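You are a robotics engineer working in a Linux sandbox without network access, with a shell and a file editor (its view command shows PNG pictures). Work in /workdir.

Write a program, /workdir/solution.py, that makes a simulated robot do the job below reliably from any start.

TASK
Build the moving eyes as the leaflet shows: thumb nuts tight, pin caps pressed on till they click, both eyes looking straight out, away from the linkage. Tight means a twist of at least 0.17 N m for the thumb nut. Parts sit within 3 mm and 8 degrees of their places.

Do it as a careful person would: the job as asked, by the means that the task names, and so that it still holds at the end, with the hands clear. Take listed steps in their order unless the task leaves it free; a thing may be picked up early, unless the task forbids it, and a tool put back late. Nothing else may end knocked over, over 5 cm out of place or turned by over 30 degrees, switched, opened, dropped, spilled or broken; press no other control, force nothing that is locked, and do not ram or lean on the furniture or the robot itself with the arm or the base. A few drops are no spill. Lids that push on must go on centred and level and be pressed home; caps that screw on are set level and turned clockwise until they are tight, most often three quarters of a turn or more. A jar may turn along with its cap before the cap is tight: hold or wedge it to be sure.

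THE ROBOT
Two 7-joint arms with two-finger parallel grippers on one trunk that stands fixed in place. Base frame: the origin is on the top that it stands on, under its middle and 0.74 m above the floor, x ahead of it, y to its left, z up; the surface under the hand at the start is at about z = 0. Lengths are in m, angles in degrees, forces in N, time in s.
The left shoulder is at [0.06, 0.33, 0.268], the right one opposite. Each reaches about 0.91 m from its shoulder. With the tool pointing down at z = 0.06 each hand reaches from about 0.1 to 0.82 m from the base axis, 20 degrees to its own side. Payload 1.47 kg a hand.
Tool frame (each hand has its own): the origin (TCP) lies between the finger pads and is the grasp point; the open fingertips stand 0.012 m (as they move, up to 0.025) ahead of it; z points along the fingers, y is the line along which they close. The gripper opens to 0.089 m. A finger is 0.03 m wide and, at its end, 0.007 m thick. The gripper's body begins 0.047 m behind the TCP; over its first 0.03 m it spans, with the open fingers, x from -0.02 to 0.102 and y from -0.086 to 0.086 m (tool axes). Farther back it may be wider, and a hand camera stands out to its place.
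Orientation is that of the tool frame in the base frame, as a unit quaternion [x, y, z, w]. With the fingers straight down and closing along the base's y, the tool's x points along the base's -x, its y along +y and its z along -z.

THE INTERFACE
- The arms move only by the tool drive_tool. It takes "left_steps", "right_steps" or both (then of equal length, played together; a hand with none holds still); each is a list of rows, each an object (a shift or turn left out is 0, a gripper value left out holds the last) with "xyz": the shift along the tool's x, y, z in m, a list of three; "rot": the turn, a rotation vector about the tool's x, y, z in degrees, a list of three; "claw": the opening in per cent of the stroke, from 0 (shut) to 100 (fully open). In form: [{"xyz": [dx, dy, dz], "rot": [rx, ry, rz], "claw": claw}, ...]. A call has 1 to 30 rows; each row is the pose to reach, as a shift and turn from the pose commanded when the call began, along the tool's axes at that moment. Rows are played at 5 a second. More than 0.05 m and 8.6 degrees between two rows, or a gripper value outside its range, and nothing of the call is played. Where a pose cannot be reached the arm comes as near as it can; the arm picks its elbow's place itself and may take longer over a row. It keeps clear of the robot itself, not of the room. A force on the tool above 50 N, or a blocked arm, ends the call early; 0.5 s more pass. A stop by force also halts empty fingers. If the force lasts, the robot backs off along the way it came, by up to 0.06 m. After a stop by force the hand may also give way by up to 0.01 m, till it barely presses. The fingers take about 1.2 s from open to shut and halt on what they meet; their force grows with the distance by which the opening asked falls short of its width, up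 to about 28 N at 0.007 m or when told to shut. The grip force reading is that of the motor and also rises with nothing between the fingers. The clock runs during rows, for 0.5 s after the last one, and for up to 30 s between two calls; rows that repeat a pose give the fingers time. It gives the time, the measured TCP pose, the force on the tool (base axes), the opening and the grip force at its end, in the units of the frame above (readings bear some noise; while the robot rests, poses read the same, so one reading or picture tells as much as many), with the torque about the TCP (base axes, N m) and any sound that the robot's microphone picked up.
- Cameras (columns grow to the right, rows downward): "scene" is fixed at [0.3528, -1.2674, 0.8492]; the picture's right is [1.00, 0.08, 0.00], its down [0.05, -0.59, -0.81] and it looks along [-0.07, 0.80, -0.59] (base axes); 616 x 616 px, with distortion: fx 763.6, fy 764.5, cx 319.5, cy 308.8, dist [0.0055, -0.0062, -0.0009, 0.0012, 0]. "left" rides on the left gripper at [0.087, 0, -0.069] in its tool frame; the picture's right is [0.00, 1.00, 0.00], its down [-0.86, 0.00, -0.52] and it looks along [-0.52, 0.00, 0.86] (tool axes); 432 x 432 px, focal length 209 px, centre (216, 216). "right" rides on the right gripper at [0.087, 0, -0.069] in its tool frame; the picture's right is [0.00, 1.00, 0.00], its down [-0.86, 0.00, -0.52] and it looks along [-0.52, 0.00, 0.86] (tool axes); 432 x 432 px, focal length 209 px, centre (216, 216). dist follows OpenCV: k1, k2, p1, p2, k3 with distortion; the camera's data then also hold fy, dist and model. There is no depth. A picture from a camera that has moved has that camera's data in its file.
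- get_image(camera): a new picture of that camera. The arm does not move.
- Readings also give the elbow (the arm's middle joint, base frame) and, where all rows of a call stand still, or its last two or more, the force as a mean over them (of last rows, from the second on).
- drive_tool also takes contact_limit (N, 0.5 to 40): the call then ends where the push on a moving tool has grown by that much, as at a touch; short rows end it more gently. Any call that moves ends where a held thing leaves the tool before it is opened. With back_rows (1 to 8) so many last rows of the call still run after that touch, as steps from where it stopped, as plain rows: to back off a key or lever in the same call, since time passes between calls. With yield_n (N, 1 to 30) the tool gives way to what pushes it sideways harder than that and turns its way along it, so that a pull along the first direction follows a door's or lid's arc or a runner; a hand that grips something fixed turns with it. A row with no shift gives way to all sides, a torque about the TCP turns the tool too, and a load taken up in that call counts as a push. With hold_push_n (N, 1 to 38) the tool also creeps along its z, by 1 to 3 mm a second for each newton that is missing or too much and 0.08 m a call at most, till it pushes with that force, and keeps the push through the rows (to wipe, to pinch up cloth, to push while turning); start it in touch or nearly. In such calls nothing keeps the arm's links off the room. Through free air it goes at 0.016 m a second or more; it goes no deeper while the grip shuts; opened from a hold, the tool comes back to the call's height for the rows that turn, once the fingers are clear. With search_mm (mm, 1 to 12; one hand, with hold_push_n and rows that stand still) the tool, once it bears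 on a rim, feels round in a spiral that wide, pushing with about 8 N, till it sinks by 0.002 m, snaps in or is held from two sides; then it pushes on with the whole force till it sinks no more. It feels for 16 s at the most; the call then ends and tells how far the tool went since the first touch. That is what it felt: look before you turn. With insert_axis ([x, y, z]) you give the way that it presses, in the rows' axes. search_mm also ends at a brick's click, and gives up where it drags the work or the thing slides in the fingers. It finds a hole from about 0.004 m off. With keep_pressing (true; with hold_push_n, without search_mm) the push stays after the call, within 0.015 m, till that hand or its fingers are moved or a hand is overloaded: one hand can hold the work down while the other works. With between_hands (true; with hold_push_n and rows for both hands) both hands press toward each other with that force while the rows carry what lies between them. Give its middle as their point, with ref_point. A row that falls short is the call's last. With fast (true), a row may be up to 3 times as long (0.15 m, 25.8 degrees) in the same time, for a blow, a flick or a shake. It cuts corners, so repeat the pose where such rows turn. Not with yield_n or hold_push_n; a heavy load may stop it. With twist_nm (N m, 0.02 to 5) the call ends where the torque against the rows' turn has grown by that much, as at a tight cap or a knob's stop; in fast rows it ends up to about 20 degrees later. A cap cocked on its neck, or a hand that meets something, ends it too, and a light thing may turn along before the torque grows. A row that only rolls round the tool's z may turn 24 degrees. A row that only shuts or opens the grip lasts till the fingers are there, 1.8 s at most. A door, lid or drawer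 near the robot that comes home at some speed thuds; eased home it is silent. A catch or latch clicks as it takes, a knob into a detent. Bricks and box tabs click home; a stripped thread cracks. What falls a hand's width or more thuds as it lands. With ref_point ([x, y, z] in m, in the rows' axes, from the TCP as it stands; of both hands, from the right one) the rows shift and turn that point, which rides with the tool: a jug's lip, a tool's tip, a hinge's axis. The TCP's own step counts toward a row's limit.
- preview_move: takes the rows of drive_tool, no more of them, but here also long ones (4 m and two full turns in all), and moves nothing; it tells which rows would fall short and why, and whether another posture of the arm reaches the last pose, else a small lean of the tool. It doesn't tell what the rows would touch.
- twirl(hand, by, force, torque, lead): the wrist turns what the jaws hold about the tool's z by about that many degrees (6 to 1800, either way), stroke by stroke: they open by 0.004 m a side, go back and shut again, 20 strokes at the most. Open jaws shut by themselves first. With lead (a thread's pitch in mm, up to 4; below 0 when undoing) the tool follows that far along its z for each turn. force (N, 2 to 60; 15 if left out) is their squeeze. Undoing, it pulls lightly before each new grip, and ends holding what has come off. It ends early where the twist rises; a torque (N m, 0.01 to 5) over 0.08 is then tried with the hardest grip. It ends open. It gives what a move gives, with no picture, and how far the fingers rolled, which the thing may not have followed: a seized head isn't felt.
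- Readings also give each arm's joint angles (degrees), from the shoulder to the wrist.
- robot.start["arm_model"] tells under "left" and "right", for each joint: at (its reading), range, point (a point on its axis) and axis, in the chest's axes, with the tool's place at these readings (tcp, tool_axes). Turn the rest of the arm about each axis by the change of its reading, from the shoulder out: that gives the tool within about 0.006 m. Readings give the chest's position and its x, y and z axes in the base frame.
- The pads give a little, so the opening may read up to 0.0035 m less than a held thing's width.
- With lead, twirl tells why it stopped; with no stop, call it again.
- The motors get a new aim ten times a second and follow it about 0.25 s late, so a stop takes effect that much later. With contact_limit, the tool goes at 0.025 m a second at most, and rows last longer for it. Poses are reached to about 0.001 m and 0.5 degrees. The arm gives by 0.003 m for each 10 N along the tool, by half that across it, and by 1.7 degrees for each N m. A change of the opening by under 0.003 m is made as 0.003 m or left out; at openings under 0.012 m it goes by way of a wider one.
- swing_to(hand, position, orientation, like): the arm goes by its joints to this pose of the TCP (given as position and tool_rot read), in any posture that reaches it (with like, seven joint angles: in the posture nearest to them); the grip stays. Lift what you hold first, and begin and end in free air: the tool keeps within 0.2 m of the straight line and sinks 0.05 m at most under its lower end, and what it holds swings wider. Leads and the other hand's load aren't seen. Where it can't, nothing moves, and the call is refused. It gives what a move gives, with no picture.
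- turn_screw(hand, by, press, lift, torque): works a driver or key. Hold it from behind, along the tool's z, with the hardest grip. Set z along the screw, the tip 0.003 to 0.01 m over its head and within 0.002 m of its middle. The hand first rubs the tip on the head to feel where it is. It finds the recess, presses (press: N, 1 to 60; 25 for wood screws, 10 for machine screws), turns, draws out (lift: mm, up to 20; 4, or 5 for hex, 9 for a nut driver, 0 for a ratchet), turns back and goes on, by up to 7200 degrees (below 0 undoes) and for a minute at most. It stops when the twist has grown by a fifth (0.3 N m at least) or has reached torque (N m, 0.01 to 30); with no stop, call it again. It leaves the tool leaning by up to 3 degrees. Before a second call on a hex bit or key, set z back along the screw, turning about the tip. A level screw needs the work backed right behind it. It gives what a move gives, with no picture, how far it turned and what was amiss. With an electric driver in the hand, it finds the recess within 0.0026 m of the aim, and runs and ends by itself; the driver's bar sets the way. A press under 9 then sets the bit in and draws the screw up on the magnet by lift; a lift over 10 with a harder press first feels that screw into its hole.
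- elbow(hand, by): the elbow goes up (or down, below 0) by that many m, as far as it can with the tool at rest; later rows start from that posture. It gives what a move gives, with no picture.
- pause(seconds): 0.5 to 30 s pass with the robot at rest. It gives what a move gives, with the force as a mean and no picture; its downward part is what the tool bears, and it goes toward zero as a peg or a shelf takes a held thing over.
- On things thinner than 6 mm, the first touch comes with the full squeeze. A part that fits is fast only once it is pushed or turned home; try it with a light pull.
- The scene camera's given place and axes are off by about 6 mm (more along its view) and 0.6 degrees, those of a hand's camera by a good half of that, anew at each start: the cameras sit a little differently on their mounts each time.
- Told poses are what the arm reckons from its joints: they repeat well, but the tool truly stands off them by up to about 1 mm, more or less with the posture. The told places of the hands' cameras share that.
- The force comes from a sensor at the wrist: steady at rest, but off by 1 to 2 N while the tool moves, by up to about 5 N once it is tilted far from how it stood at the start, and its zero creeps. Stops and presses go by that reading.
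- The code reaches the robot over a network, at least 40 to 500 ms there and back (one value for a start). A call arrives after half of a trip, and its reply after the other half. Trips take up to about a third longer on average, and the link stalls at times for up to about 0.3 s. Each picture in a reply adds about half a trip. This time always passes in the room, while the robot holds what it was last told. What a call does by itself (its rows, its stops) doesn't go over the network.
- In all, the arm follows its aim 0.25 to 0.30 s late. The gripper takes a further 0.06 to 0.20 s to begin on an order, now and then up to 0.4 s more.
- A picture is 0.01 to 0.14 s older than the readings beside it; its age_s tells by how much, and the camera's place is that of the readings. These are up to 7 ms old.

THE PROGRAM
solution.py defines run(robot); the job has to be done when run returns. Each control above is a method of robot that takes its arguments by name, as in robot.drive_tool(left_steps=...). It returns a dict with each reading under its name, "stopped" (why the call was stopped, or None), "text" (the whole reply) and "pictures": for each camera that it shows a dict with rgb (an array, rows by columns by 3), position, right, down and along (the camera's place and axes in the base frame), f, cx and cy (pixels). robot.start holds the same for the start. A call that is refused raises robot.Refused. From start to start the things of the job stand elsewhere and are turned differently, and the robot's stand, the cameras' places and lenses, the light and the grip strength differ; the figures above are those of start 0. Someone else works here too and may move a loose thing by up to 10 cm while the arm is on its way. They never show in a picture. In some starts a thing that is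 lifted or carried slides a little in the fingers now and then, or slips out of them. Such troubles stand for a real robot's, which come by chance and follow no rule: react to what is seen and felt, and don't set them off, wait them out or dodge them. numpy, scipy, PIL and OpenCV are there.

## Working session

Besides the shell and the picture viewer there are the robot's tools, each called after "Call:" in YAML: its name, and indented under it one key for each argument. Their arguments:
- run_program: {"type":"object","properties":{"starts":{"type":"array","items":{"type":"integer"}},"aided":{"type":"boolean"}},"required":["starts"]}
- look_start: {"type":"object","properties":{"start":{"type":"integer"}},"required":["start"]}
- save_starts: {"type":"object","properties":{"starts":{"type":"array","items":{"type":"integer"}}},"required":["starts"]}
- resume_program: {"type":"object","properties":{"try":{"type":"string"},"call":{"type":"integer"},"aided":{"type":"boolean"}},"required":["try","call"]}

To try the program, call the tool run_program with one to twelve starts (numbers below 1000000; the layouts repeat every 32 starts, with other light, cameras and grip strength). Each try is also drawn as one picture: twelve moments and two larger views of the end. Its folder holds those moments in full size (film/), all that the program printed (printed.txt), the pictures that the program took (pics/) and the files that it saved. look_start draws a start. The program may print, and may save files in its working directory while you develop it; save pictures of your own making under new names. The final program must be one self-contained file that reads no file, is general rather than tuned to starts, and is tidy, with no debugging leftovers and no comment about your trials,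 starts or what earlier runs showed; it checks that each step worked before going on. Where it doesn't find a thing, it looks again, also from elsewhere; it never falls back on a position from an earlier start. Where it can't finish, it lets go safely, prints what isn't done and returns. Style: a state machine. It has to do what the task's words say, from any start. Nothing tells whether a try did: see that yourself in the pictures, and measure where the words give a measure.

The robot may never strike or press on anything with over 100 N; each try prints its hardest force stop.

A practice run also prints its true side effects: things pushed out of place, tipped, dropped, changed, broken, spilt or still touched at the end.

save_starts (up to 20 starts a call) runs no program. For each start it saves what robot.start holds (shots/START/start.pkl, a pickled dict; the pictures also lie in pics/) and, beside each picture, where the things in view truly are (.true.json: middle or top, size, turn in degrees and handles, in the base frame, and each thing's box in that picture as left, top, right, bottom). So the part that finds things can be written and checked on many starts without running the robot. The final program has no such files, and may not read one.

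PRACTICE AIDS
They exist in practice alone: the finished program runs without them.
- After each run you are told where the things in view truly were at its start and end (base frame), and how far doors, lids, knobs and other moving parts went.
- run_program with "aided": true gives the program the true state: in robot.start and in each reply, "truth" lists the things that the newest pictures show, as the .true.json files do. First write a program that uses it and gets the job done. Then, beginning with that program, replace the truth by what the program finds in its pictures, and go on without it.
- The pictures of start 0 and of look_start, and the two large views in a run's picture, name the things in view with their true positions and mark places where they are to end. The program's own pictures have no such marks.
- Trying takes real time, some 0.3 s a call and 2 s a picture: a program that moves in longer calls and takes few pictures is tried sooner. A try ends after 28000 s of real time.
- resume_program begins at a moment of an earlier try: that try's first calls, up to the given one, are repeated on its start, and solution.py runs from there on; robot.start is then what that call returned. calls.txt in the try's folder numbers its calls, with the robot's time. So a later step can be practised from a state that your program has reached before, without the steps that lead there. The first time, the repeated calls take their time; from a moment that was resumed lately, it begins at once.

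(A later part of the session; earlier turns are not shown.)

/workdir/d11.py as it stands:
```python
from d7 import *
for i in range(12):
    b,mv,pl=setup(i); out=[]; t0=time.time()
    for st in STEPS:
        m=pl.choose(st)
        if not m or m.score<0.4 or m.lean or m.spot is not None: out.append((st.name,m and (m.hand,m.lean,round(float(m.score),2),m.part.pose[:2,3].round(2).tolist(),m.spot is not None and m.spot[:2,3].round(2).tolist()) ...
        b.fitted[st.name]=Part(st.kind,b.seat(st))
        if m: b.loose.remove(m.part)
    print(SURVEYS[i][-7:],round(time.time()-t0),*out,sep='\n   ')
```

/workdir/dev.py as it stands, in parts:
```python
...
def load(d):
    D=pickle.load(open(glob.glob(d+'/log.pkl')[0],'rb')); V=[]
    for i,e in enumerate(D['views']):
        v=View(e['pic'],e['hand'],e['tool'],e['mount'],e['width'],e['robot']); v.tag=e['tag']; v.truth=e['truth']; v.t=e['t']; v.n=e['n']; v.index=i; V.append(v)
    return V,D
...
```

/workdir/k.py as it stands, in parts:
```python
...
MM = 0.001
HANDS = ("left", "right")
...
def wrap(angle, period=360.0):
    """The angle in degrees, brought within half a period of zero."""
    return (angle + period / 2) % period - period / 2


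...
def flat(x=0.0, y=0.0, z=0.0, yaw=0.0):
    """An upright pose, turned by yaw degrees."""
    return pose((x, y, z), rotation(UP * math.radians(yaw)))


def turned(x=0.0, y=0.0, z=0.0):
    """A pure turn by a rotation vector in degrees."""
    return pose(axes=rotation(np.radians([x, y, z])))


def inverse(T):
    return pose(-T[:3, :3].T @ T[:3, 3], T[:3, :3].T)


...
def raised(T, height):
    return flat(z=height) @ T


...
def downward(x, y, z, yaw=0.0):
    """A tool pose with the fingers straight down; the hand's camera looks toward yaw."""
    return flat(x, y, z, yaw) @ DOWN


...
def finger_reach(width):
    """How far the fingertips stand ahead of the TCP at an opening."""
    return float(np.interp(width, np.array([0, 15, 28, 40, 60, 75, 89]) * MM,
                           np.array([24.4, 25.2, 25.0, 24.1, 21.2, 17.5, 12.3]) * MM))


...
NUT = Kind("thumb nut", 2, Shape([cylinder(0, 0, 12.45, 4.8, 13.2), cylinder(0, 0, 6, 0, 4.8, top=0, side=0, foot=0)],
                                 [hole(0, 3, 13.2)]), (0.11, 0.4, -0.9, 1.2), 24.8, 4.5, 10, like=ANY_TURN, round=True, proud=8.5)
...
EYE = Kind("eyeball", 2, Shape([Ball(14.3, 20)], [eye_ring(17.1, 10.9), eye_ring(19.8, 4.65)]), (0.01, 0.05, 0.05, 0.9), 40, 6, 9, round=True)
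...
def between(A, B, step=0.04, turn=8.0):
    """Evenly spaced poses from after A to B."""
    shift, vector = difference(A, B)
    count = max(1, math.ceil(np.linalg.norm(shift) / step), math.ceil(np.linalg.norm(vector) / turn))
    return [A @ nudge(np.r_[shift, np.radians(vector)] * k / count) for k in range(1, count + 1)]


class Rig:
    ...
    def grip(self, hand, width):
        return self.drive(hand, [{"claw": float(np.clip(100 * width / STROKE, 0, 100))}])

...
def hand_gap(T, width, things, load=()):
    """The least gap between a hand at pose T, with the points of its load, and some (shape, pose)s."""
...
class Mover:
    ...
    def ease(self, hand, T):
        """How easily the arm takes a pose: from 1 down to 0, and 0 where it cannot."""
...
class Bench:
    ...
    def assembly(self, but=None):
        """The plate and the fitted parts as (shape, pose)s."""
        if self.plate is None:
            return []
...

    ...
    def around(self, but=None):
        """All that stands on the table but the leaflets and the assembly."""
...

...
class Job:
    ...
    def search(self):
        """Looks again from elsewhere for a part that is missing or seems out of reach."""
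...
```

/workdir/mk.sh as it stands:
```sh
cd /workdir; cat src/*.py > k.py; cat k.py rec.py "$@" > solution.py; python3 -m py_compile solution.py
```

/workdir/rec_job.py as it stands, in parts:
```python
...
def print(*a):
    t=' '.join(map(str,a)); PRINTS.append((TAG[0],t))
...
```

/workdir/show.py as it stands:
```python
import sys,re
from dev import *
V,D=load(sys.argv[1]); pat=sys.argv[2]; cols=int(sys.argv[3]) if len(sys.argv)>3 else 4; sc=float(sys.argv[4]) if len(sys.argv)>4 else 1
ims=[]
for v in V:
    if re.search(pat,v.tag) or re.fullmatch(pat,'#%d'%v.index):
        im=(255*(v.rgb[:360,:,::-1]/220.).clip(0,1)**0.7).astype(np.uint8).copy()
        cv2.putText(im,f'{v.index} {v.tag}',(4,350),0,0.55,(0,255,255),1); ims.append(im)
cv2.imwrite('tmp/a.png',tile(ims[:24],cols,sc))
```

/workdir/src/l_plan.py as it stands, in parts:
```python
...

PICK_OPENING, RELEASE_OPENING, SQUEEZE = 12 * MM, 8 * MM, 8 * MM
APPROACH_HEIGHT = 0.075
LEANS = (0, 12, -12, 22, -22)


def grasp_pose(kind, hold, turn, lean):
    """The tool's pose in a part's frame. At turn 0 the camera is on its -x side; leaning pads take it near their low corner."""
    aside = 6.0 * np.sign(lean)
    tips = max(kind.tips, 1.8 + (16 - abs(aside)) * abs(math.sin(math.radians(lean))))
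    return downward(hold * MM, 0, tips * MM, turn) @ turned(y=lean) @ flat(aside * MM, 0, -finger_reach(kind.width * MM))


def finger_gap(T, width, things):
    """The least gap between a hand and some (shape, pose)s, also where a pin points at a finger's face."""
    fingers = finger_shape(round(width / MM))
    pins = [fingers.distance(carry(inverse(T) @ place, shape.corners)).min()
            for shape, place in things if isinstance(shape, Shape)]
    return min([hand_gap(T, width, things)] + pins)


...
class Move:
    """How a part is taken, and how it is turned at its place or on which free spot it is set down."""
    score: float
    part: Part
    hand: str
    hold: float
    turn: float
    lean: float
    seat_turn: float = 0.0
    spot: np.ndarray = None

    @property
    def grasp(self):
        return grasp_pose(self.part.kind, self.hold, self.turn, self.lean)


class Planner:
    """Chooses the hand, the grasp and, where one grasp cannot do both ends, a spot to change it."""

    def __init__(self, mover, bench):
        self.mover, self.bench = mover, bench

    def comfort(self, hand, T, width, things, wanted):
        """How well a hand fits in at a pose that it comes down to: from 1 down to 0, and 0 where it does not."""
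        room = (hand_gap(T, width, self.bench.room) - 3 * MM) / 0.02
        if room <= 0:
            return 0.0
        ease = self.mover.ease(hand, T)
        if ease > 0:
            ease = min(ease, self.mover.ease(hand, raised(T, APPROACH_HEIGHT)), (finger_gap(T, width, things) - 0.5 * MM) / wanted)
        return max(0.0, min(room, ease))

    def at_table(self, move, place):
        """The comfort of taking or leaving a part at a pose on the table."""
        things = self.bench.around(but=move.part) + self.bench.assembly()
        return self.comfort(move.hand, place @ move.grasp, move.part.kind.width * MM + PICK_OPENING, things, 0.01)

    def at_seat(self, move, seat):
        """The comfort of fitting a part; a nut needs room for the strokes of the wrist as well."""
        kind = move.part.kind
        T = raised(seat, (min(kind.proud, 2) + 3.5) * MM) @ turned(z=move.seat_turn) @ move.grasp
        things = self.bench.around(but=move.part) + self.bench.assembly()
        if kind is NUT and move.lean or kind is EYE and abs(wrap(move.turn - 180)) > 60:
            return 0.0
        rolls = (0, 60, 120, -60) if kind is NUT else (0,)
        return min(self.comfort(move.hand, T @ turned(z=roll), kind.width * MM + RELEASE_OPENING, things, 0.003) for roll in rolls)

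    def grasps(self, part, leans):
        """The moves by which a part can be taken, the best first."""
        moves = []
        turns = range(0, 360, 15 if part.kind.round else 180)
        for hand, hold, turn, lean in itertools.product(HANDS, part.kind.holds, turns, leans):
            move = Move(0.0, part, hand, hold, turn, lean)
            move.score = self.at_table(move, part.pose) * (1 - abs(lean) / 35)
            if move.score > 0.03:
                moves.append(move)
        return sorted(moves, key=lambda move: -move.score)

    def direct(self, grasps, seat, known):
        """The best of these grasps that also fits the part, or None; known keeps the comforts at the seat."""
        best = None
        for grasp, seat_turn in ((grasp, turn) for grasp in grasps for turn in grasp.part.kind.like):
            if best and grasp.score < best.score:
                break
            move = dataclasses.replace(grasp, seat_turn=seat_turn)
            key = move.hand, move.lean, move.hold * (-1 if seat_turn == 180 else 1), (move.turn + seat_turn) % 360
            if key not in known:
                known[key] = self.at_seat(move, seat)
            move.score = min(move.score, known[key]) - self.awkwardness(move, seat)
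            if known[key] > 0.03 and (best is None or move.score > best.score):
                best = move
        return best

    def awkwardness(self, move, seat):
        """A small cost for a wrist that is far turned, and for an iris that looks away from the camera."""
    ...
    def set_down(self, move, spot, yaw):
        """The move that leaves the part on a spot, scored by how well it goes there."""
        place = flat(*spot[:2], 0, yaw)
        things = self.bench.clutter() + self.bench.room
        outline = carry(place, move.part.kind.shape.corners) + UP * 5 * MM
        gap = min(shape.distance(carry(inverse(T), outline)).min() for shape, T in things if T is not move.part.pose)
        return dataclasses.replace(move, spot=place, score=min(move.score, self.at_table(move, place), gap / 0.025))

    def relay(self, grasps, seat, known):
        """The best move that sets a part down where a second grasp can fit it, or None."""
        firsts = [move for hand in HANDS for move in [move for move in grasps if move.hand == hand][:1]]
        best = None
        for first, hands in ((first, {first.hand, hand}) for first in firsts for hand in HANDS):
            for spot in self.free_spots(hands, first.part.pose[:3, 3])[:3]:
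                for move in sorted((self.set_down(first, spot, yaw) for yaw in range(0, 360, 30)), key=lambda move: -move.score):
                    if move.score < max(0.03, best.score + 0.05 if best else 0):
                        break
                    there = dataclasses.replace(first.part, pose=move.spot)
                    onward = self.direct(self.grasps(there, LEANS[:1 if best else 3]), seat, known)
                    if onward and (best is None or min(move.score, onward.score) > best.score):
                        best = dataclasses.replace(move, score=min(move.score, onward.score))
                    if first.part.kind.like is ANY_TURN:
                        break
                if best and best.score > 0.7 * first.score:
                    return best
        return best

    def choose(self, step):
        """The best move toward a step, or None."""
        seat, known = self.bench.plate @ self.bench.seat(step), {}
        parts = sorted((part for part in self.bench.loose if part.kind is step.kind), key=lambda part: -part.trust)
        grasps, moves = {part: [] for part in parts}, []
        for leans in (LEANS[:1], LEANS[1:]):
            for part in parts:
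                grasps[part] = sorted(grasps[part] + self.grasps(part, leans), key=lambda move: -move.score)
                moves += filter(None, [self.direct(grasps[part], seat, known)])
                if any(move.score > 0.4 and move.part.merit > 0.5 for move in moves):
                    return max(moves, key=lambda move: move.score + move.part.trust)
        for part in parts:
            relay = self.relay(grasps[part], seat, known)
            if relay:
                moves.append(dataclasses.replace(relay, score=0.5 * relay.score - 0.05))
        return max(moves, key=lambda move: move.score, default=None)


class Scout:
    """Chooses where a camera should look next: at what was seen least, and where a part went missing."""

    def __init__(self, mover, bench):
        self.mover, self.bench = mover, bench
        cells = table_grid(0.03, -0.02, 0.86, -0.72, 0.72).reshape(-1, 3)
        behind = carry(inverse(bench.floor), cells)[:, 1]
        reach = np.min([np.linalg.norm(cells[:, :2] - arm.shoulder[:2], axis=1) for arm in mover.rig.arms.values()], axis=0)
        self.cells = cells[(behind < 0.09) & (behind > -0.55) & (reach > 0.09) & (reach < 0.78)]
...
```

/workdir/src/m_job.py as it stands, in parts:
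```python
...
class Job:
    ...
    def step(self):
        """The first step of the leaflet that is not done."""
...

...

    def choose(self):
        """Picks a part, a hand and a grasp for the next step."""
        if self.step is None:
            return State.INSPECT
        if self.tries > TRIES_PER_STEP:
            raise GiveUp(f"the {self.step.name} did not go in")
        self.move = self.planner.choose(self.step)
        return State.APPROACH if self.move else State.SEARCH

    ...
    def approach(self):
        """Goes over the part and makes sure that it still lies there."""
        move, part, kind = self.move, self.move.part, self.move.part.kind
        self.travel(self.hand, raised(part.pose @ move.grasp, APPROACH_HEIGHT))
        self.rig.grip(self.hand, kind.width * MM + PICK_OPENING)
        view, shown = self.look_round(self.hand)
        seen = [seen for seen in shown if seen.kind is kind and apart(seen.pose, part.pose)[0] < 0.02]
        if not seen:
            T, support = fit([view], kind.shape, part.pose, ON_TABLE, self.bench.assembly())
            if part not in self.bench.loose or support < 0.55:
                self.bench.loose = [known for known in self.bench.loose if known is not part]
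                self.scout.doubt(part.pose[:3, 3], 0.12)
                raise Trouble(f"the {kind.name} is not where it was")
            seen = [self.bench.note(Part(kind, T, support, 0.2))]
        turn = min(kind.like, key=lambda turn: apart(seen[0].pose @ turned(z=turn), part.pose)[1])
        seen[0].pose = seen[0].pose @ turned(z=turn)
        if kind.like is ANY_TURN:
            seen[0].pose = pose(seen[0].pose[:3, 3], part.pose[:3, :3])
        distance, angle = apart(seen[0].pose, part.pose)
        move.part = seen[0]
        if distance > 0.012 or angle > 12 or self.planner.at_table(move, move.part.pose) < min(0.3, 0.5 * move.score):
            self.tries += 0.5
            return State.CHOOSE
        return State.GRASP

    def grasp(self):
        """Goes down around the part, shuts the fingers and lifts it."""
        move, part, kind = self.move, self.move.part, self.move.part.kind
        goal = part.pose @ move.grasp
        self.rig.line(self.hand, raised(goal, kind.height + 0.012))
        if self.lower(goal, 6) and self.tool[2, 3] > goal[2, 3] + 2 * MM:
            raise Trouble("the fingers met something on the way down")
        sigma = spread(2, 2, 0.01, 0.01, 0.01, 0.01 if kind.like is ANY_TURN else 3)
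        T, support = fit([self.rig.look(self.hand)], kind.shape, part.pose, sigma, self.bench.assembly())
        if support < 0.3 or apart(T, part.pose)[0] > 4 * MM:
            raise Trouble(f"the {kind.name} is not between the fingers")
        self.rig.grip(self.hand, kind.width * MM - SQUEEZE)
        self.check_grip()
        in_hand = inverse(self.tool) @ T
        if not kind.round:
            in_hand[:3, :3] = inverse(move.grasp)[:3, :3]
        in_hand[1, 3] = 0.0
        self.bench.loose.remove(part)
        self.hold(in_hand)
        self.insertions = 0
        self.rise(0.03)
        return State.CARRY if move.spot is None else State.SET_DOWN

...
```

View /workdir/tmp/a.png

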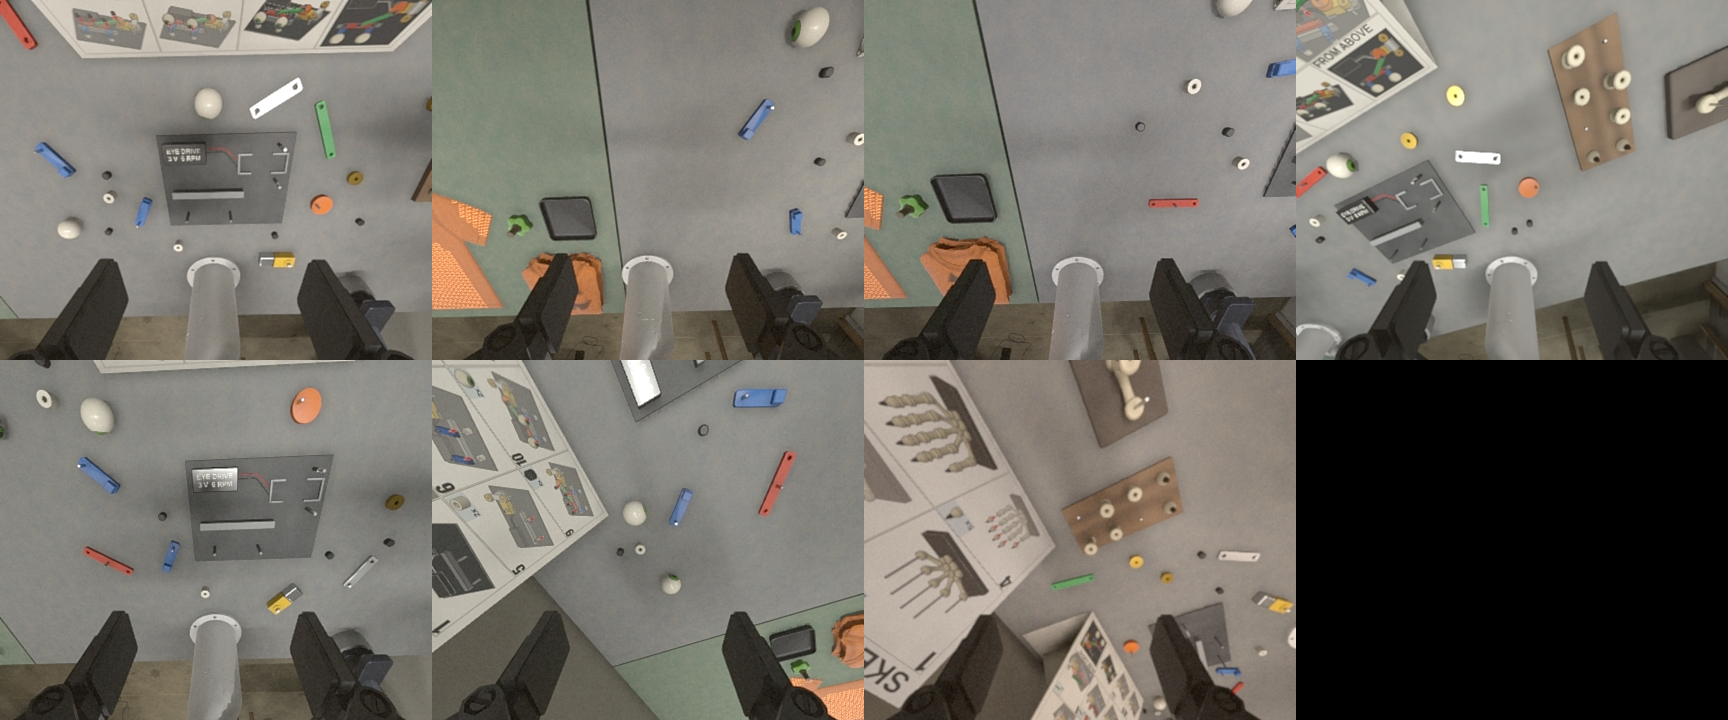

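```bash
cd /workdir && python3 - <<'EOF'
s=open('src/l_plan.py').read()
a=s.index('PICK_OPENING, RELEASE'); b=s.index('def finger_gap')
s=s[:a]+'''PICK_OPENING, RELEASE_OPENING, SQUEEZE = 12 * MM, 8 * MM, 8 * MM
APPROACH_HEIGHT = 0.075
MOST_LEAN_AT_SEAT = 22
LEANS = ((0,), (12, -12, 22, -22), (33, -33, 45, -45))
SKEWS = (0, 20, -20)


def grasp_pose(kind, hold, turn, lean):
    """The tool's pose in a part's frame. At turn 0 the camera is on its -x side; leaning pads take it near their low corner."""
    from_corner = 14 - 0.3 * abs(lean)
    tips = max(kind.tips * (abs(lean) <= MOST_LEAN_AT_SEAT), 1.8 + from_corner * abs(math.sin(math.radians(lean))))
    aside = (16 - from_corner) * np.sign(lean)
    return downward(hold * MM, 0, tips * MM, turn) @ turned(y=lean) @ flat(aside * MM, 0, -finger_reach(kind.width * MM))


'''+s[b:]
s=s.replace('''    lean: float
    seat_turn: float = 0.0
    spot: np.ndarray = None

    @property
    def grasp(self):
        return grasp_pose(self.part.kind, self.hold, self.turn, self.lean)
''','''    lean: float
    skew: float = 0.0       # the fingers come down askew by so much and turn the part as they shut
    seat_turn: float = 0.0
    spot: np.ndarray = None

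    @property
    def grasp(self):
        return grasp_pose(self.part.kind, self.hold, self.turn, self.lean)

    @property
    def pick(self):
        """The tool's pose in the base frame as the fingers begin to shut."""
        return self.part.pose @ grasp_pose(self.part.kind, self.hold, self.turn + self.skew, self.lean)

    @property
    def opening(self):
        return (self.part.kind.width + 0.7 * abs(self.skew)) * MM + PICK_OPENING
''')
a=s.index('    def comfort('); b=s.index('    def at_seat(')
s=s[:a]+'''    def comfort(self, hand, T, width, things, wanted):
        """How well a hand fits in at a pose that it comes down to: from 1 down to 0, and 0 where it does not."""
        above = raised(T, APPROACH_HEIGHT)
        checks = (lambda: (hand_gap(T, width, self.bench.room) - MM) / 0.02, lambda: self.mover.ease(hand, T),
                  lambda: (finger_gap(T, width, things) - 0.5 * MM) / wanted, lambda: self.mover.ease(hand, above),
                  lambda: (min(hand_gap(U, width, self.bench.room) for U in between(T, above, 0.04)) - MM) / 0.02)
        least = 1.0
        for check in checks:
            least = min(least, check())
            if least <= 0:
                return 0.0
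        return least

    def at_table(self, move):
        """The comfort of taking a part where it lies."""
        return self.comfort(move.hand, move.pick, move.opening, self.bench.around(but=move.part) + self.bench.assembly(), 0.01)

'''+s[b:]
s=s.replace('''        if kind is NUT and move.lean or kind is EYE and abs(wrap(move.turn - 180)) > 60:
            return 0.0
''','''        if abs(move.lean) > MOST_LEAN_AT_SEAT * (kind is not NUT) or move.hold not in kind.holds:
            return 0.0
        if kind is EYE and abs(wrap(move.turn - 180)) > 60:
            return 0.0
''')
a=s.index('    def grasps('); b=s.index('    def direct(')
s=s[:a]+'''    def grasps(self, part, leans, awkward=False):
        """The moves by which a part can be taken, the best first; if awkward, also askew or by its ends."""
        kind, moves = part.kind, []
        turns, holds, skews = range(0, 360, 15 if kind.round else 180), kind.holds, SKEWS[:1]
        if awkward and not kind.round:
            end = round(kind.shape.corners[:, 0].max() / MM) - 15
            holds, skews = (*holds, end, -end), SKEWS
        for hand, *style in itertools.product(HANDS, holds, turns, leans, skews):
            move = Move(0.0, part, hand, *style)
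            move.score = self.at_table(move) * (1 - abs(move.lean) / 60) * (1 - abs(move.skew) / 40)
            if move.score > 0.02:
                moves.append(move)
        return sorted(moves, key=lambda move: -move.score)

'''+s[b:]
s=s.replace("key = move.hand, move.lean, move.hold * (-1 if seat_turn == 180 else 1), (move.turn + seat_turn) % 360","key = move.hand, move.lean, move.hold * (-1 if seat_turn == 180 else 1), (move.turn + seat_turn) % 360")
s=s.replace("        return dataclasses.replace(move, spot=place, score=min(move.score, self.at_table(move, place), gap / 0.025))",
"""        comfort = self.comfort(move.hand, place @ move.grasp, move.opening, self.bench.around(but=move.part) + self.bench.assembly(), 0.01)
        return dataclasses.replace(move, spot=place, score=min(move.score, comfort, gap / 0.025))""")
s=s.replace("onward = self.direct(self.grasps(there, LEANS[:1 if best else 3]), seat, known)","onward = self.direct(self.grasps(there, leans), seat, known)")
s=s.replace("    def relay(self, grasps, seat, known):","    def relay(self, grasps, seat, known, leans):")
s=s.replace("if move.score < max(0.03, best.score + 0.05 if best else 0):","if move.score < (1.15 * best.score if best else 0.02):")
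a=s.index('    def choose('); b=s.index('class Scout')
s=s[:a]+'''    def choose(self, step):
        """The best move toward a step, or None. Plain grasps are weighed first, and awkward ones only at need."""
        seat, known = self.bench.plate @ self.bench.seat(step), {}
        parts = sorted((part for part in self.bench.loose if part.kind is step.kind), key=lambda part: -part.trust)
        grasps, moves = {part: [] for part in parts}, []
        for leans in LEANS[:2]:
            for part in parts:
                grasps[part] = sorted(grasps[part] + self.grasps(part, leans), key=lambda move: -move.score)
                moves += filter(None, [self.direct(grasps[part], seat, known)])
                if any(move.score > 0.45 and move.part.merit > 0.5 for move in moves):
                    return max(moves, key=lambda move: move.score + move.part.trust)
        for part in parts:
            if not grasps[part] or grasps[part][0].score < 0.4:
                grasps[part] = self.grasps(part, sum(LEANS, ()), awkward=True)
                moves += filter(None, [self.direct(grasps[part], seat, known)])
            relay = self.relay(grasps[part], seat, known, LEANS[0]) or self.relay(grasps[part], seat, known, LEANS[1])
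            if relay:
                moves.append(dataclasses.replace(relay, score=0.6 * relay.score))
        return max(moves, key=lambda move: move.score, default=None)


'''+s[b:]
s=s.replace("move.score = min(move.score, known[key]) - self.awkwardness(move, seat)","move.score = min(move.score, known[key]) * (1 - self.awkwardness(move, seat))")
open('src/l_plan.py','w').write(s)
s=open('src/m_job.py').read()
s=s.replace('''raised(part.pose @ move.grasp, APPROACH_HEIGHT))
        self.rig.grip(self.hand, kind.width * MM + PICK_OPENING)''','''raised(move.pick, APPROACH_HEIGHT))
        self.rig.grip(self.hand, move.opening)''')
s=s.replace("self.planner.at_table(move, move.part.pose)","self.planner.at_table(move)")
s=s.replace("        goal = part.pose @ move.grasp\n","        goal = move.pick\n")
s=s.replace('''        in_hand = inverse(self.tool) @ T
        if not kind.round:
            in_hand[:3, :3] = inverse(move.grasp)[:3, :3]
''','''        in_hand = inverse(self.tool) @ T @ flat(move.hold * MM) @ turned(z=move.skew) @ flat(-move.hold * MM)
        if not kind.round:
            in_hand[:3, :3] = inverse(move.grasp)[:3, :3]
''')
open('src/m_job.py','w').write(s)
EOF
sh mk.sh; sed -i "s/(m.hand,m.lean,round/(m.hand,m.lean,m.skew,m.hold,round/; s/if not m or m.score<0.4 or m.lean or m.spot is not None/if not m or m.score<0.25 or m.skew/" d11.py; (time python3 d11.py) > tmp/d11.txt 2>&1 &
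```

```text
(no output)
```

Call:
run_program:
  starts: [18]
  aided: true

```text
start 18: the program ran to its end; ended at 662 s after 246 calls; force stops 0; side effects: none; picture: runs/019_start18/film.png
truly, at the start (base frame, m): eye drive plate middle [0.35, -0.144, 0.024], turned -45.0 degrees; white spacer middle [0.259, -0.016, 0.009], turned 125.0 degrees; blue eye lever middle [0.19, -0.046, 0.013], turned 138.0 degrees; eyeball middle [0.216, 0.053, 0.017], turned 71.0 degrees; white spacer middle [0.28, 0.103, 0.009], turned 110.0 degrees; blue eye lever middle [0.214, 0.141, 0.013], turned 144.0 degrees; eyeball middle [0.146, -0.079, 0.017], turned 107.0 degrees; gear motor middle [0.323, -0.322, 0.017], turned -105.0 degrees; motor strap middle [0.387, -0.466, 0.004], turned 133.0 degrees; orange crank wheel middle [0.53, -0.24, 0.014], turned 34.0 degrees; red tie bar middle [0.109, -0.011, 0.012], turned -150.0 degrees; green link middle [0.646, -0.241, 0.004], turned -82.0 degrees; thumb nut middle [0.464, -0.372, 0.007], turned 149.0 degrees; thumb nut middle [0.458, -0.063, 0.007], turned 77.0 degrees; pin cap middle [0.498, -0.1, 0.007], turned -51.0 degrees; pin cap middle [0.393, -0.006, 0.007], turned 83.0 degrees
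truly, at the end (base frame, m): eye drive plate middle [0.35, -0.144, 0.024], turned -45.0 degrees; white spacer middle [0.259, -0.016, 0.009], turned 125.0 degrees; blue eye lever middle [0.19, -0.046, 0.013], turned 138.0 degrees; eyeball middle [0.216, 0.053, 0.017], turned 71.0 degrees; white spacer middle [0.28, 0.103, 0.009], turned 110.0 degrees; blue eye lever middle [0.214, 0.141, 0.013], turned 144.0 degrees; eyeball middle [0.146, -0.079, 0.017], turned 107.0 degrees; gear motor middle [0.421, -0.161, 0.026], turned -45.0 degrees; motor strap middle [0.438, -0.178, 0.038], turned -135.0 degrees; orange crank wheel middle [0.53, -0.24, 0.014], turned 34.0 degrees; red tie bar middle [0.109, -0.011, 0.012], turned -150.0 degrees; green link middle [0.646, -0.241, 0.004], turned -82.0 degrees; thumb nut middle [0.439, -0.175, 0.049], turned -119.0 degrees; thumb nut middle [0.416, -0.199, 0.044], turned -140.0 degrees; pin cap middle [0.52, -0.075, 0.007], turned -74.0 degrees; pin cap middle [0.393, -0.006, 0.007], turned 83.0 degrees
second nut, tighten: the nut did not get tight: the grip shut on nothing
second nut, tighten: the nut did not get tight: the grip shut on nothing
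Giving up: no thumb nut was found within reach.
Not done: second nut, first spacer, second spacer, first lever, second lever, crank, tie bar, link, first lever's cap, second lever's cap, tie bar's c
real 756s robot 662s calls 246 pics 61
```

```bash
cd /workdir && cat > ev.py <<'EOF'
import sys,re,pickle,glob
import numpy as np
d=glob.glob('runs/'+sys.argv[1]+'*')[0]; pat=sys.argv[2] if len(sys.argv)>2 else '.'; full=len(sys.argv)>3
D=pickle.load(open(d+'/log.pkl','rb')); t=0;v0=0
for e in D['events']:
    if re.search(pat,e['tag']):
        m=e['snap'] and e['snap']['move']
        x=f" {m['hand'][0]} turn{m['turn']} lean{m['lean']} hold{m['hold']} st{m['seat_turn']} sc{m['score']:.2f} {m['pose'][:2,3].round(3)} {'' if m['spot'] is None else m['spot'][:2,3].round(2)}" if m and 'choose' in e['tag'] else ''
        print(f"{e['tag']} n{e['n0']}-{e['n']} v{v0}-{e['views']} real{e['real']:.0f} cpu{e['cpu']:.0f} dt{e['t']-t:.0f}{x}",e['out'] if not e['out'].startswith('State') else '')
        if full:
            for c in D['calls']:
                if e['n0']<c[0]<=e['n'] and c[1] not in('get_image','preview_move'):
                    h='left' if 'left_steps' in c[2] or c[2].get('hand')=='left' else 'right'; r=c[3]
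                    print('   ',c[0],c[1][:5],h[0],{k:(len(v) if 'steps' in k else v) for k,v in c[2].items() if k!='hand'},np.array(r[h+'_position']).round(4),'F',r[h+'_ft_force'],'w',r[h+'_grip_width'],r['stopped'] or '',r.get('heard',''))
    t=e['t']; v0=e['views']
EOF
python3 ev.py 019 | cut -c1-170; cat tmp/d11.txt
```

```text
0:orient n0-10 v0-6 real8 cpu2 dt6 
0:find_plate n10-10 v6-6 real1 cpu1 dt0 
0:calibrate n10-23 v6-10 real19 cpu2 dt23 
0:calibrate n23-39 v10-14 real20 cpu2 dt25 
0:calibrate n39-39 v14-14 real4 cpu4 dt0 
0:survey n39-42 v14-15 real6 cpu0 dt8 
0:survey n42-45 v15-16 real4 cpu1 dt5 
0:survey n45-50 v16-17 real7 cpu1 dt9 
0:survey n50-53 v17-18 real3 cpu0 dt3 
0:survey n53-57 v18-19 real4 cpu0 dt5 
0:survey n57-61 v19-20 real6 cpu0 dt8 
0:survey n61-64 v20-21 real3 cpu1 dt3 
0:survey n64-67 v21-22 real3 cpu0 dt3 
0:survey n67-67 v22-22 real0 cpu0 dt0 
0:choose n67-67 v22-22 real0 cpu0 dt0 l turn180 lean0 hold-4 st0 sc0.84 [ 0.323 -0.323]  
0:approach n67-75 v22-23 real10 cpu0 dt15 
0:grasp n75-80 v23-24 real7 cpu0 dt8 
0:carry n80-86 v24-25 real13 cpu0 dt10 
0:aim n86-89 v25-26 real4 cpu0 dt3 
0:insert n89-91 v26-26 real20 cpu0 dt14 
0:release n91-93 v26-26 real2 cpu0 dt2 
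0:verify n93-94 v26-27 real0 cpu0 dt0 
1:choose n94-94 v27-27 real0 cpu0 dt0 r turn0 lean0 hold0 st180 sc0.84 [ 0.385 -0.464]  
1:approach n94-98 v27-28 real3 cpu0 dt4 
1:grasp n98-103 v28-29 real5 cpu0 dt7 
1:carry n103-108 v29-30 real7 cpu0 dt7 
1:aim n108-111 v30-31 real3 cpu0 dt3 
1:insert n111-112 v31-31 real2 cpu0 dt2 
1:release n112-114 v31-31 real2 cpu0 dt3 
1:verify n114-115 v31-32 real0 cpu0 dt0 
2:choose n115-115 v32-32 real1 cpu1 dt0 r turn120 lean0 hold0 st195 sc0.94 [ 0.458 -0.064]  
2:approach n115-120 v32-33 real5 cpu0 dt7 
2:grasp n120-125 v33-34 real6 cpu0 dt7 
2:carry n125-128 v34-35 real3 cpu0 dt2 
2:aim n128-131 v35-36 real4 cpu0 dt3 
2:insert n131-133 v36-36 real14 cpu0 dt9 
2:tighten n133-136 v36-36 real223 cpu0 dt186 
2:release n136-138 v36-36 real2 cpu0 dt3 
2:verify n138-139 v36-37 real0 cpu0 dt0 
3:choose n139-139 v37-37 real1 cpu1 dt0 r turn165 lean0 hold0 st150 sc0.94 [ 0.465 -0.371]  
3:approach n139-144 v37-38 real7 cpu0 dt8 
3:grasp n144-149 v38-39 real6 cpu0 dt7 
3:carry n149-152 v39-40 real4 cpu0 dt3 
3:aim n152-155 v40-41 real4 cpu0 dt3 
3:insert n155-157 v41-41 real37 cpu0 dt18 
3:tighten n157-158 v41-41 real24 cpu0 dt22 Trouble('the nut did not get tight: the grip shut on nothing')
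3:recover n158-160 v41-42 real2 cpu0 dt2 
3:choose n160-160 v42-42 real1 cpu1 dt0 l turn240 lean0 hold0 st285 sc0.91 [ 0.476 -0.076]  
3:approach n160-168 v42-43 real14 cpu0 dt16 
3:grasp n168-173 v43-44 real8 cpu0 dt7 
3:carry n173-176 v44-45 real9 cpu0 dt5 
3:aim n176-179 v45-46 real5 cpu0 dt3 
3:insert n179-181 v46-46 real43 cpu0 dt18 
3:tighten n181-182 v46-46 real78 cpu0 dt54 Trouble('the nut did not get tight: the grip shut on nothing')
3:recover n182-184 v46-47 real2 cpu0 dt1 
3:choose n184-184 v47-47 real0 cpu0 dt0 
3:search n184-191 v47-48 real12 cpu0 dt13 
3:choose n191-191 v48-48 real0 cpu0 dt0 
3:search n191-195 v48-49 real8 cpu0 dt9 
3:choose n195-195 v49-49 real0 cpu0 dt0 
3:search n195-198 v49-50 real4 cpu1 dt3 
3:choose n198-198 v50-50 real0 cpu0 dt0 
3:search n198-201 v50-51 real4 cpu1 dt3 
3:choose n201-201 v51-51 real0 cpu0 dt0 
3:search n201-208 v51-52 real9 cpu1 dt12 
3:choose n208-208 v52-52 real0 cpu0 dt0 
3:search n208-211 v52-53 real3 cpu0 dt4 
3:choose n211-211 v53-53 real0 cpu0 dt0 
3:search n211-215 v53-54 real5 cpu0 dt8 
3:choose n215-215 v54-54 real0 cpu0 dt0 
3:search n215-219 v54-55 real5 cpu1 dt7 
3:choose n219-219 v55-55 real0 cpu0 dt0 
3:search n219-222 v55-56 real4 cpu0 dt5 
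3:choose n222-222 v56-56 real0 cpu0 dt0 
3:search n222-225 v56-57 real4 cpu0 dt5 
3:choose n225-225 v57-57 real0 cpu0 dt0 
3:search n225-232 v57-58 real9 cpu1 dt12 
3:choose n232-232 v58-58 real0 cpu0 dt0 
3:search n232-235 v58-59 real2 cpu0 dt2 
3:choose n235-235 v59-59 real0 cpu0 dt0 
3:search n235-241 v59-60 real8 cpu1 dt10 
3:choose n241-241 v60-60 real0 cpu0 dt0 
3:search n241-244 v60-61 real3 cpu0 dt3 
3:choose n244-244 v61-61 real0 cpu0 dt0 
3:search n244-244 v61-61 real0 cpu0 dt0 GiveUp('no thumb nut was found within reach')
3:retire n244-246 v61-61 real2 cpu0 dt3 
_start1
   11
   ("crank's cap", ('right', -22, 0, 0, 0.05, [0.7, -0.14], False))
start13
   10
   ('motor', ('left', 22, 0, -4, 0.25, [0.17, -0.28], False))
   ('strap', [])
start14
   8
   ('second lever', ('left', 33, 0, 17, 0.11, [0.14, -0.24], [0.06, -0.15]))
start16
   19
   ('second nut', ('right', 0, 0, 0, 0.07, [0.52, -0.25], False))
   ("crank's cap", ('left', -22, 0, 0, 0.11, [0.36, 0.21], False))
start23
   6
   ('strap', [])
   ('second spacer', [])
start26
   19
_start4
   17
_start5
   6
   ('link', ('right', 0, 0, 20, 0.04, [0.76, -0.15], False))
_start6
   8
_start9
   8
   ('second lever', ('left', -12, 20, -8, 0.24, [0.07, -0.08], False))
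_start0
   7
   ('second nut', ('right', -22, 0, 0, 0.08, [0.72, -0.11], [0.32, -0.01]))
   ('second spacer', [[0.051, -0.054]])
start15
   143
   ('motor', ('right', 0, -20, -4, 0.24, [0.11, 0.2], False))

real	5m0.306s
user	5m13.169s
sys	0m0.767s
```

```bash
cd /workdir && python3 ev.py 019 '^[0-3]:(aim|insert|tighten)' full | cut -c1-330; python3 show.py runs/019_start18 '#(25|26|30|31|35|36|40|41|42|45|46|47)' 4 1.0
```

```text
0:aim n86-89 v25-26 real4 cpu0 dt3 
    87 drive l {'left_steps': 6} [ 0.4175 -0.1576  0.0554] F [0.3, 0.1, -0.6] w 0.0281  
    89 drive l {'left_steps': 3} [ 0.4181 -0.1581  0.0541] F [0.3, -0.1, -0.6] w 0.0281  
0:insert n89-91 v26-26 real20 cpu0 dt14 
    90 drive l {'left_steps': 5, 'contact_limit': 5} [ 0.4185 -0.1586  0.0499] F [0.5, -0.1, 0.8] w 0.0281 stopped in row 4 (left hand): the force on the tool changed by as much as was asked; the commanded pose now lies on the row's line, as far along as the tool got 
    91 drive l {'left_steps': 5, 'hold_push_n': 12, 'search_mm': 3} [ 0.417  -0.1577  0.0424] F [0.3, 0.3, 0.3] w 0.0281 stopped in row 5 (left hand): it sank and bears again, or is held from two sides; the commanded pose is now the measured one 
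1:aim n108-111 v30-31 real3 cpu0 dt3 
    109 drive r {'right_steps': 4} [ 0.437  -0.177   0.0787] F [-0.1, 0.1, 0.2] w 0.0179  
    111 drive r {'right_steps': 3} [ 0.4372 -0.177   0.0766] F [-0.1, 0.0, 0.1] w 0.0179  
1:insert n111-112 v31-31 real2 cpu0 dt2 
    112 drive r {'right_steps': 7, 'contact_limit': 5} [ 0.4365 -0.1774  0.0585] F [-0.7, 0.2, 1.1] w 0.0179 stopped in row 7 (right hand): the force on the tool changed by as much as was asked; the commanded pose now lies on the row's line, as far along as the tool got 
2:aim n128-131 v35-36 real4 cpu0 dt3 
    129 drive r {'right_steps': 4} [ 0.4153 -0.1992  0.0805] F [-0.1, 0.1, 0.1] w 0.0248  
    131 drive r {'right_steps': 3} [ 0.4161 -0.1992  0.0791] F [-0.2, 0.0, -0.1] w 0.0248  
2:insert n131-133 v36-36 real14 cpu0 dt9 
    132 drive r {'right_steps': 3, 'contact_limit': 5} [ 0.4155 -0.1999  0.0745] F [1.4, 0.3, -2.4] w 0.0248 stopped in row 3 (right hand): the force on the tool changed by as much as was asked; the commanded pose now lies on the row's line, as far along as the tool got 
    133 drive r {'right_steps': 5, 'hold_push_n': 8, 'search_mm': 3} [ 0.4155 -0.1991  0.0728] F [0.6, 1.5, -0.5] w 0.0248 stopped in row 5 (right hand): it sank and bears again, or is held from two sides; the commanded pose is now the measured one 
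2:tighten n133-136 v36-36 real223 cpu0 dt186 
    134 twirl r {'by': 1080, 'lead': 1.0, 'torque': 0.25} [ 0.4157 -0.1984  0.0692] F [0.4, 0.0, 0.4] w 0.038  
    135 twirl r {'by': 1080, 'lead': 1.0, 'torque': 0.25} [ 0.4159 -0.1987  0.0665] F [0.4, 0.2, 0.5] w 0.038  
    136 twirl r {'by': 1080, 'lead': 1.0, 'torque': 0.25} [ 0.4158 -0.1979  0.0658] F [0.2, 0.0, 0.2] w 0.0375 the twist at the wrist rose to the torque asked for 
3:aim n152-155 v40-41 real4 cpu0 dt3 
    153 drive r {'right_steps': 4} [ 0.4577 -0.1563  0.0813] F [0.6, -0.1, 0.2] w 0.0248  
    155 drive r {'right_steps': 3} [ 0.4576 -0.1554  0.0791] F [0.5, -0.3, 0.2] w 0.0248  
3:insert n155-157 v41-41 real37 cpu0 dt18 
    156 drive r {'right_steps': 3, 'contact_limit': 5} [ 0.4574 -0.1556  0.0779] F [0.4, -0.3, 0.3] w 0.0244 stopped in row 2 (right hand): the force on the tool changed by as much as was asked; the commanded pose now lies on the row's line, as far along as the tool got 
    157 drive r {'right_steps': 5, 'hold_push_n': 8, 'search_mm': 3} [ 0.4578 -0.1572  0.0759] F [2.5, -1.0, 5.9] w 0.0244  
3:tighten n157-158 v41-41 real24 cpu0 dt22 Trouble('the nut did not get tight: the grip shut on nothing')
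    158 twirl r {'by': 1080, 'lead': 1.0, 'torque': 0.25} [ 0.4565 -0.1483  0.073 ] F [0.7, 0.0, 0.7] w 0.0 the grip shut on nothing 
3:aim n176-179 v45-46 real5 cpu0 dt3 
    177 drive l {'left_steps': 4} [ 0.4595 -0.1566  0.0803] F [0.0, 0.3, -0.5] w 0.0244  
    179 drive l {'left_steps': 3} [ 0.4588 -0.156   0.0782] F [0.1, 0.2, -0.6] w 0.0244  
3:insert n179-181 v46-46 real43 cpu0 dt18 
    180 drive l {'left_steps': 3, 'contact_limit': 5} [ 0.459  -0.1571  0.0779] F [-0.4, 0.3, 0.5] w 0.0244 stopped in row 3 (left hand): the force on the tool changed by as much as was asked; the commanded pose now lies on the row's line, as far along as the tool got 
    181 drive l {'left_steps': 5, 'hold_push_n': 8, 'search_mm': 3} [ 0.4594 -0.1664  0.0757] F [-0.8, 2.6, 6.8] w 0.0244  
3:tighten n181-182 v46-46 real78 cpu0 dt54 Trouble('the nut did not get tight: the grip shut on nothing')
    182 twirl l {'by': 1080, 'lead': 1.0, 'torque': 0.25} [ 0.4564 -0.162   0.0815] F [0.0, 0.4, -0.4] w 0.0 the grip shut on nothing 
```

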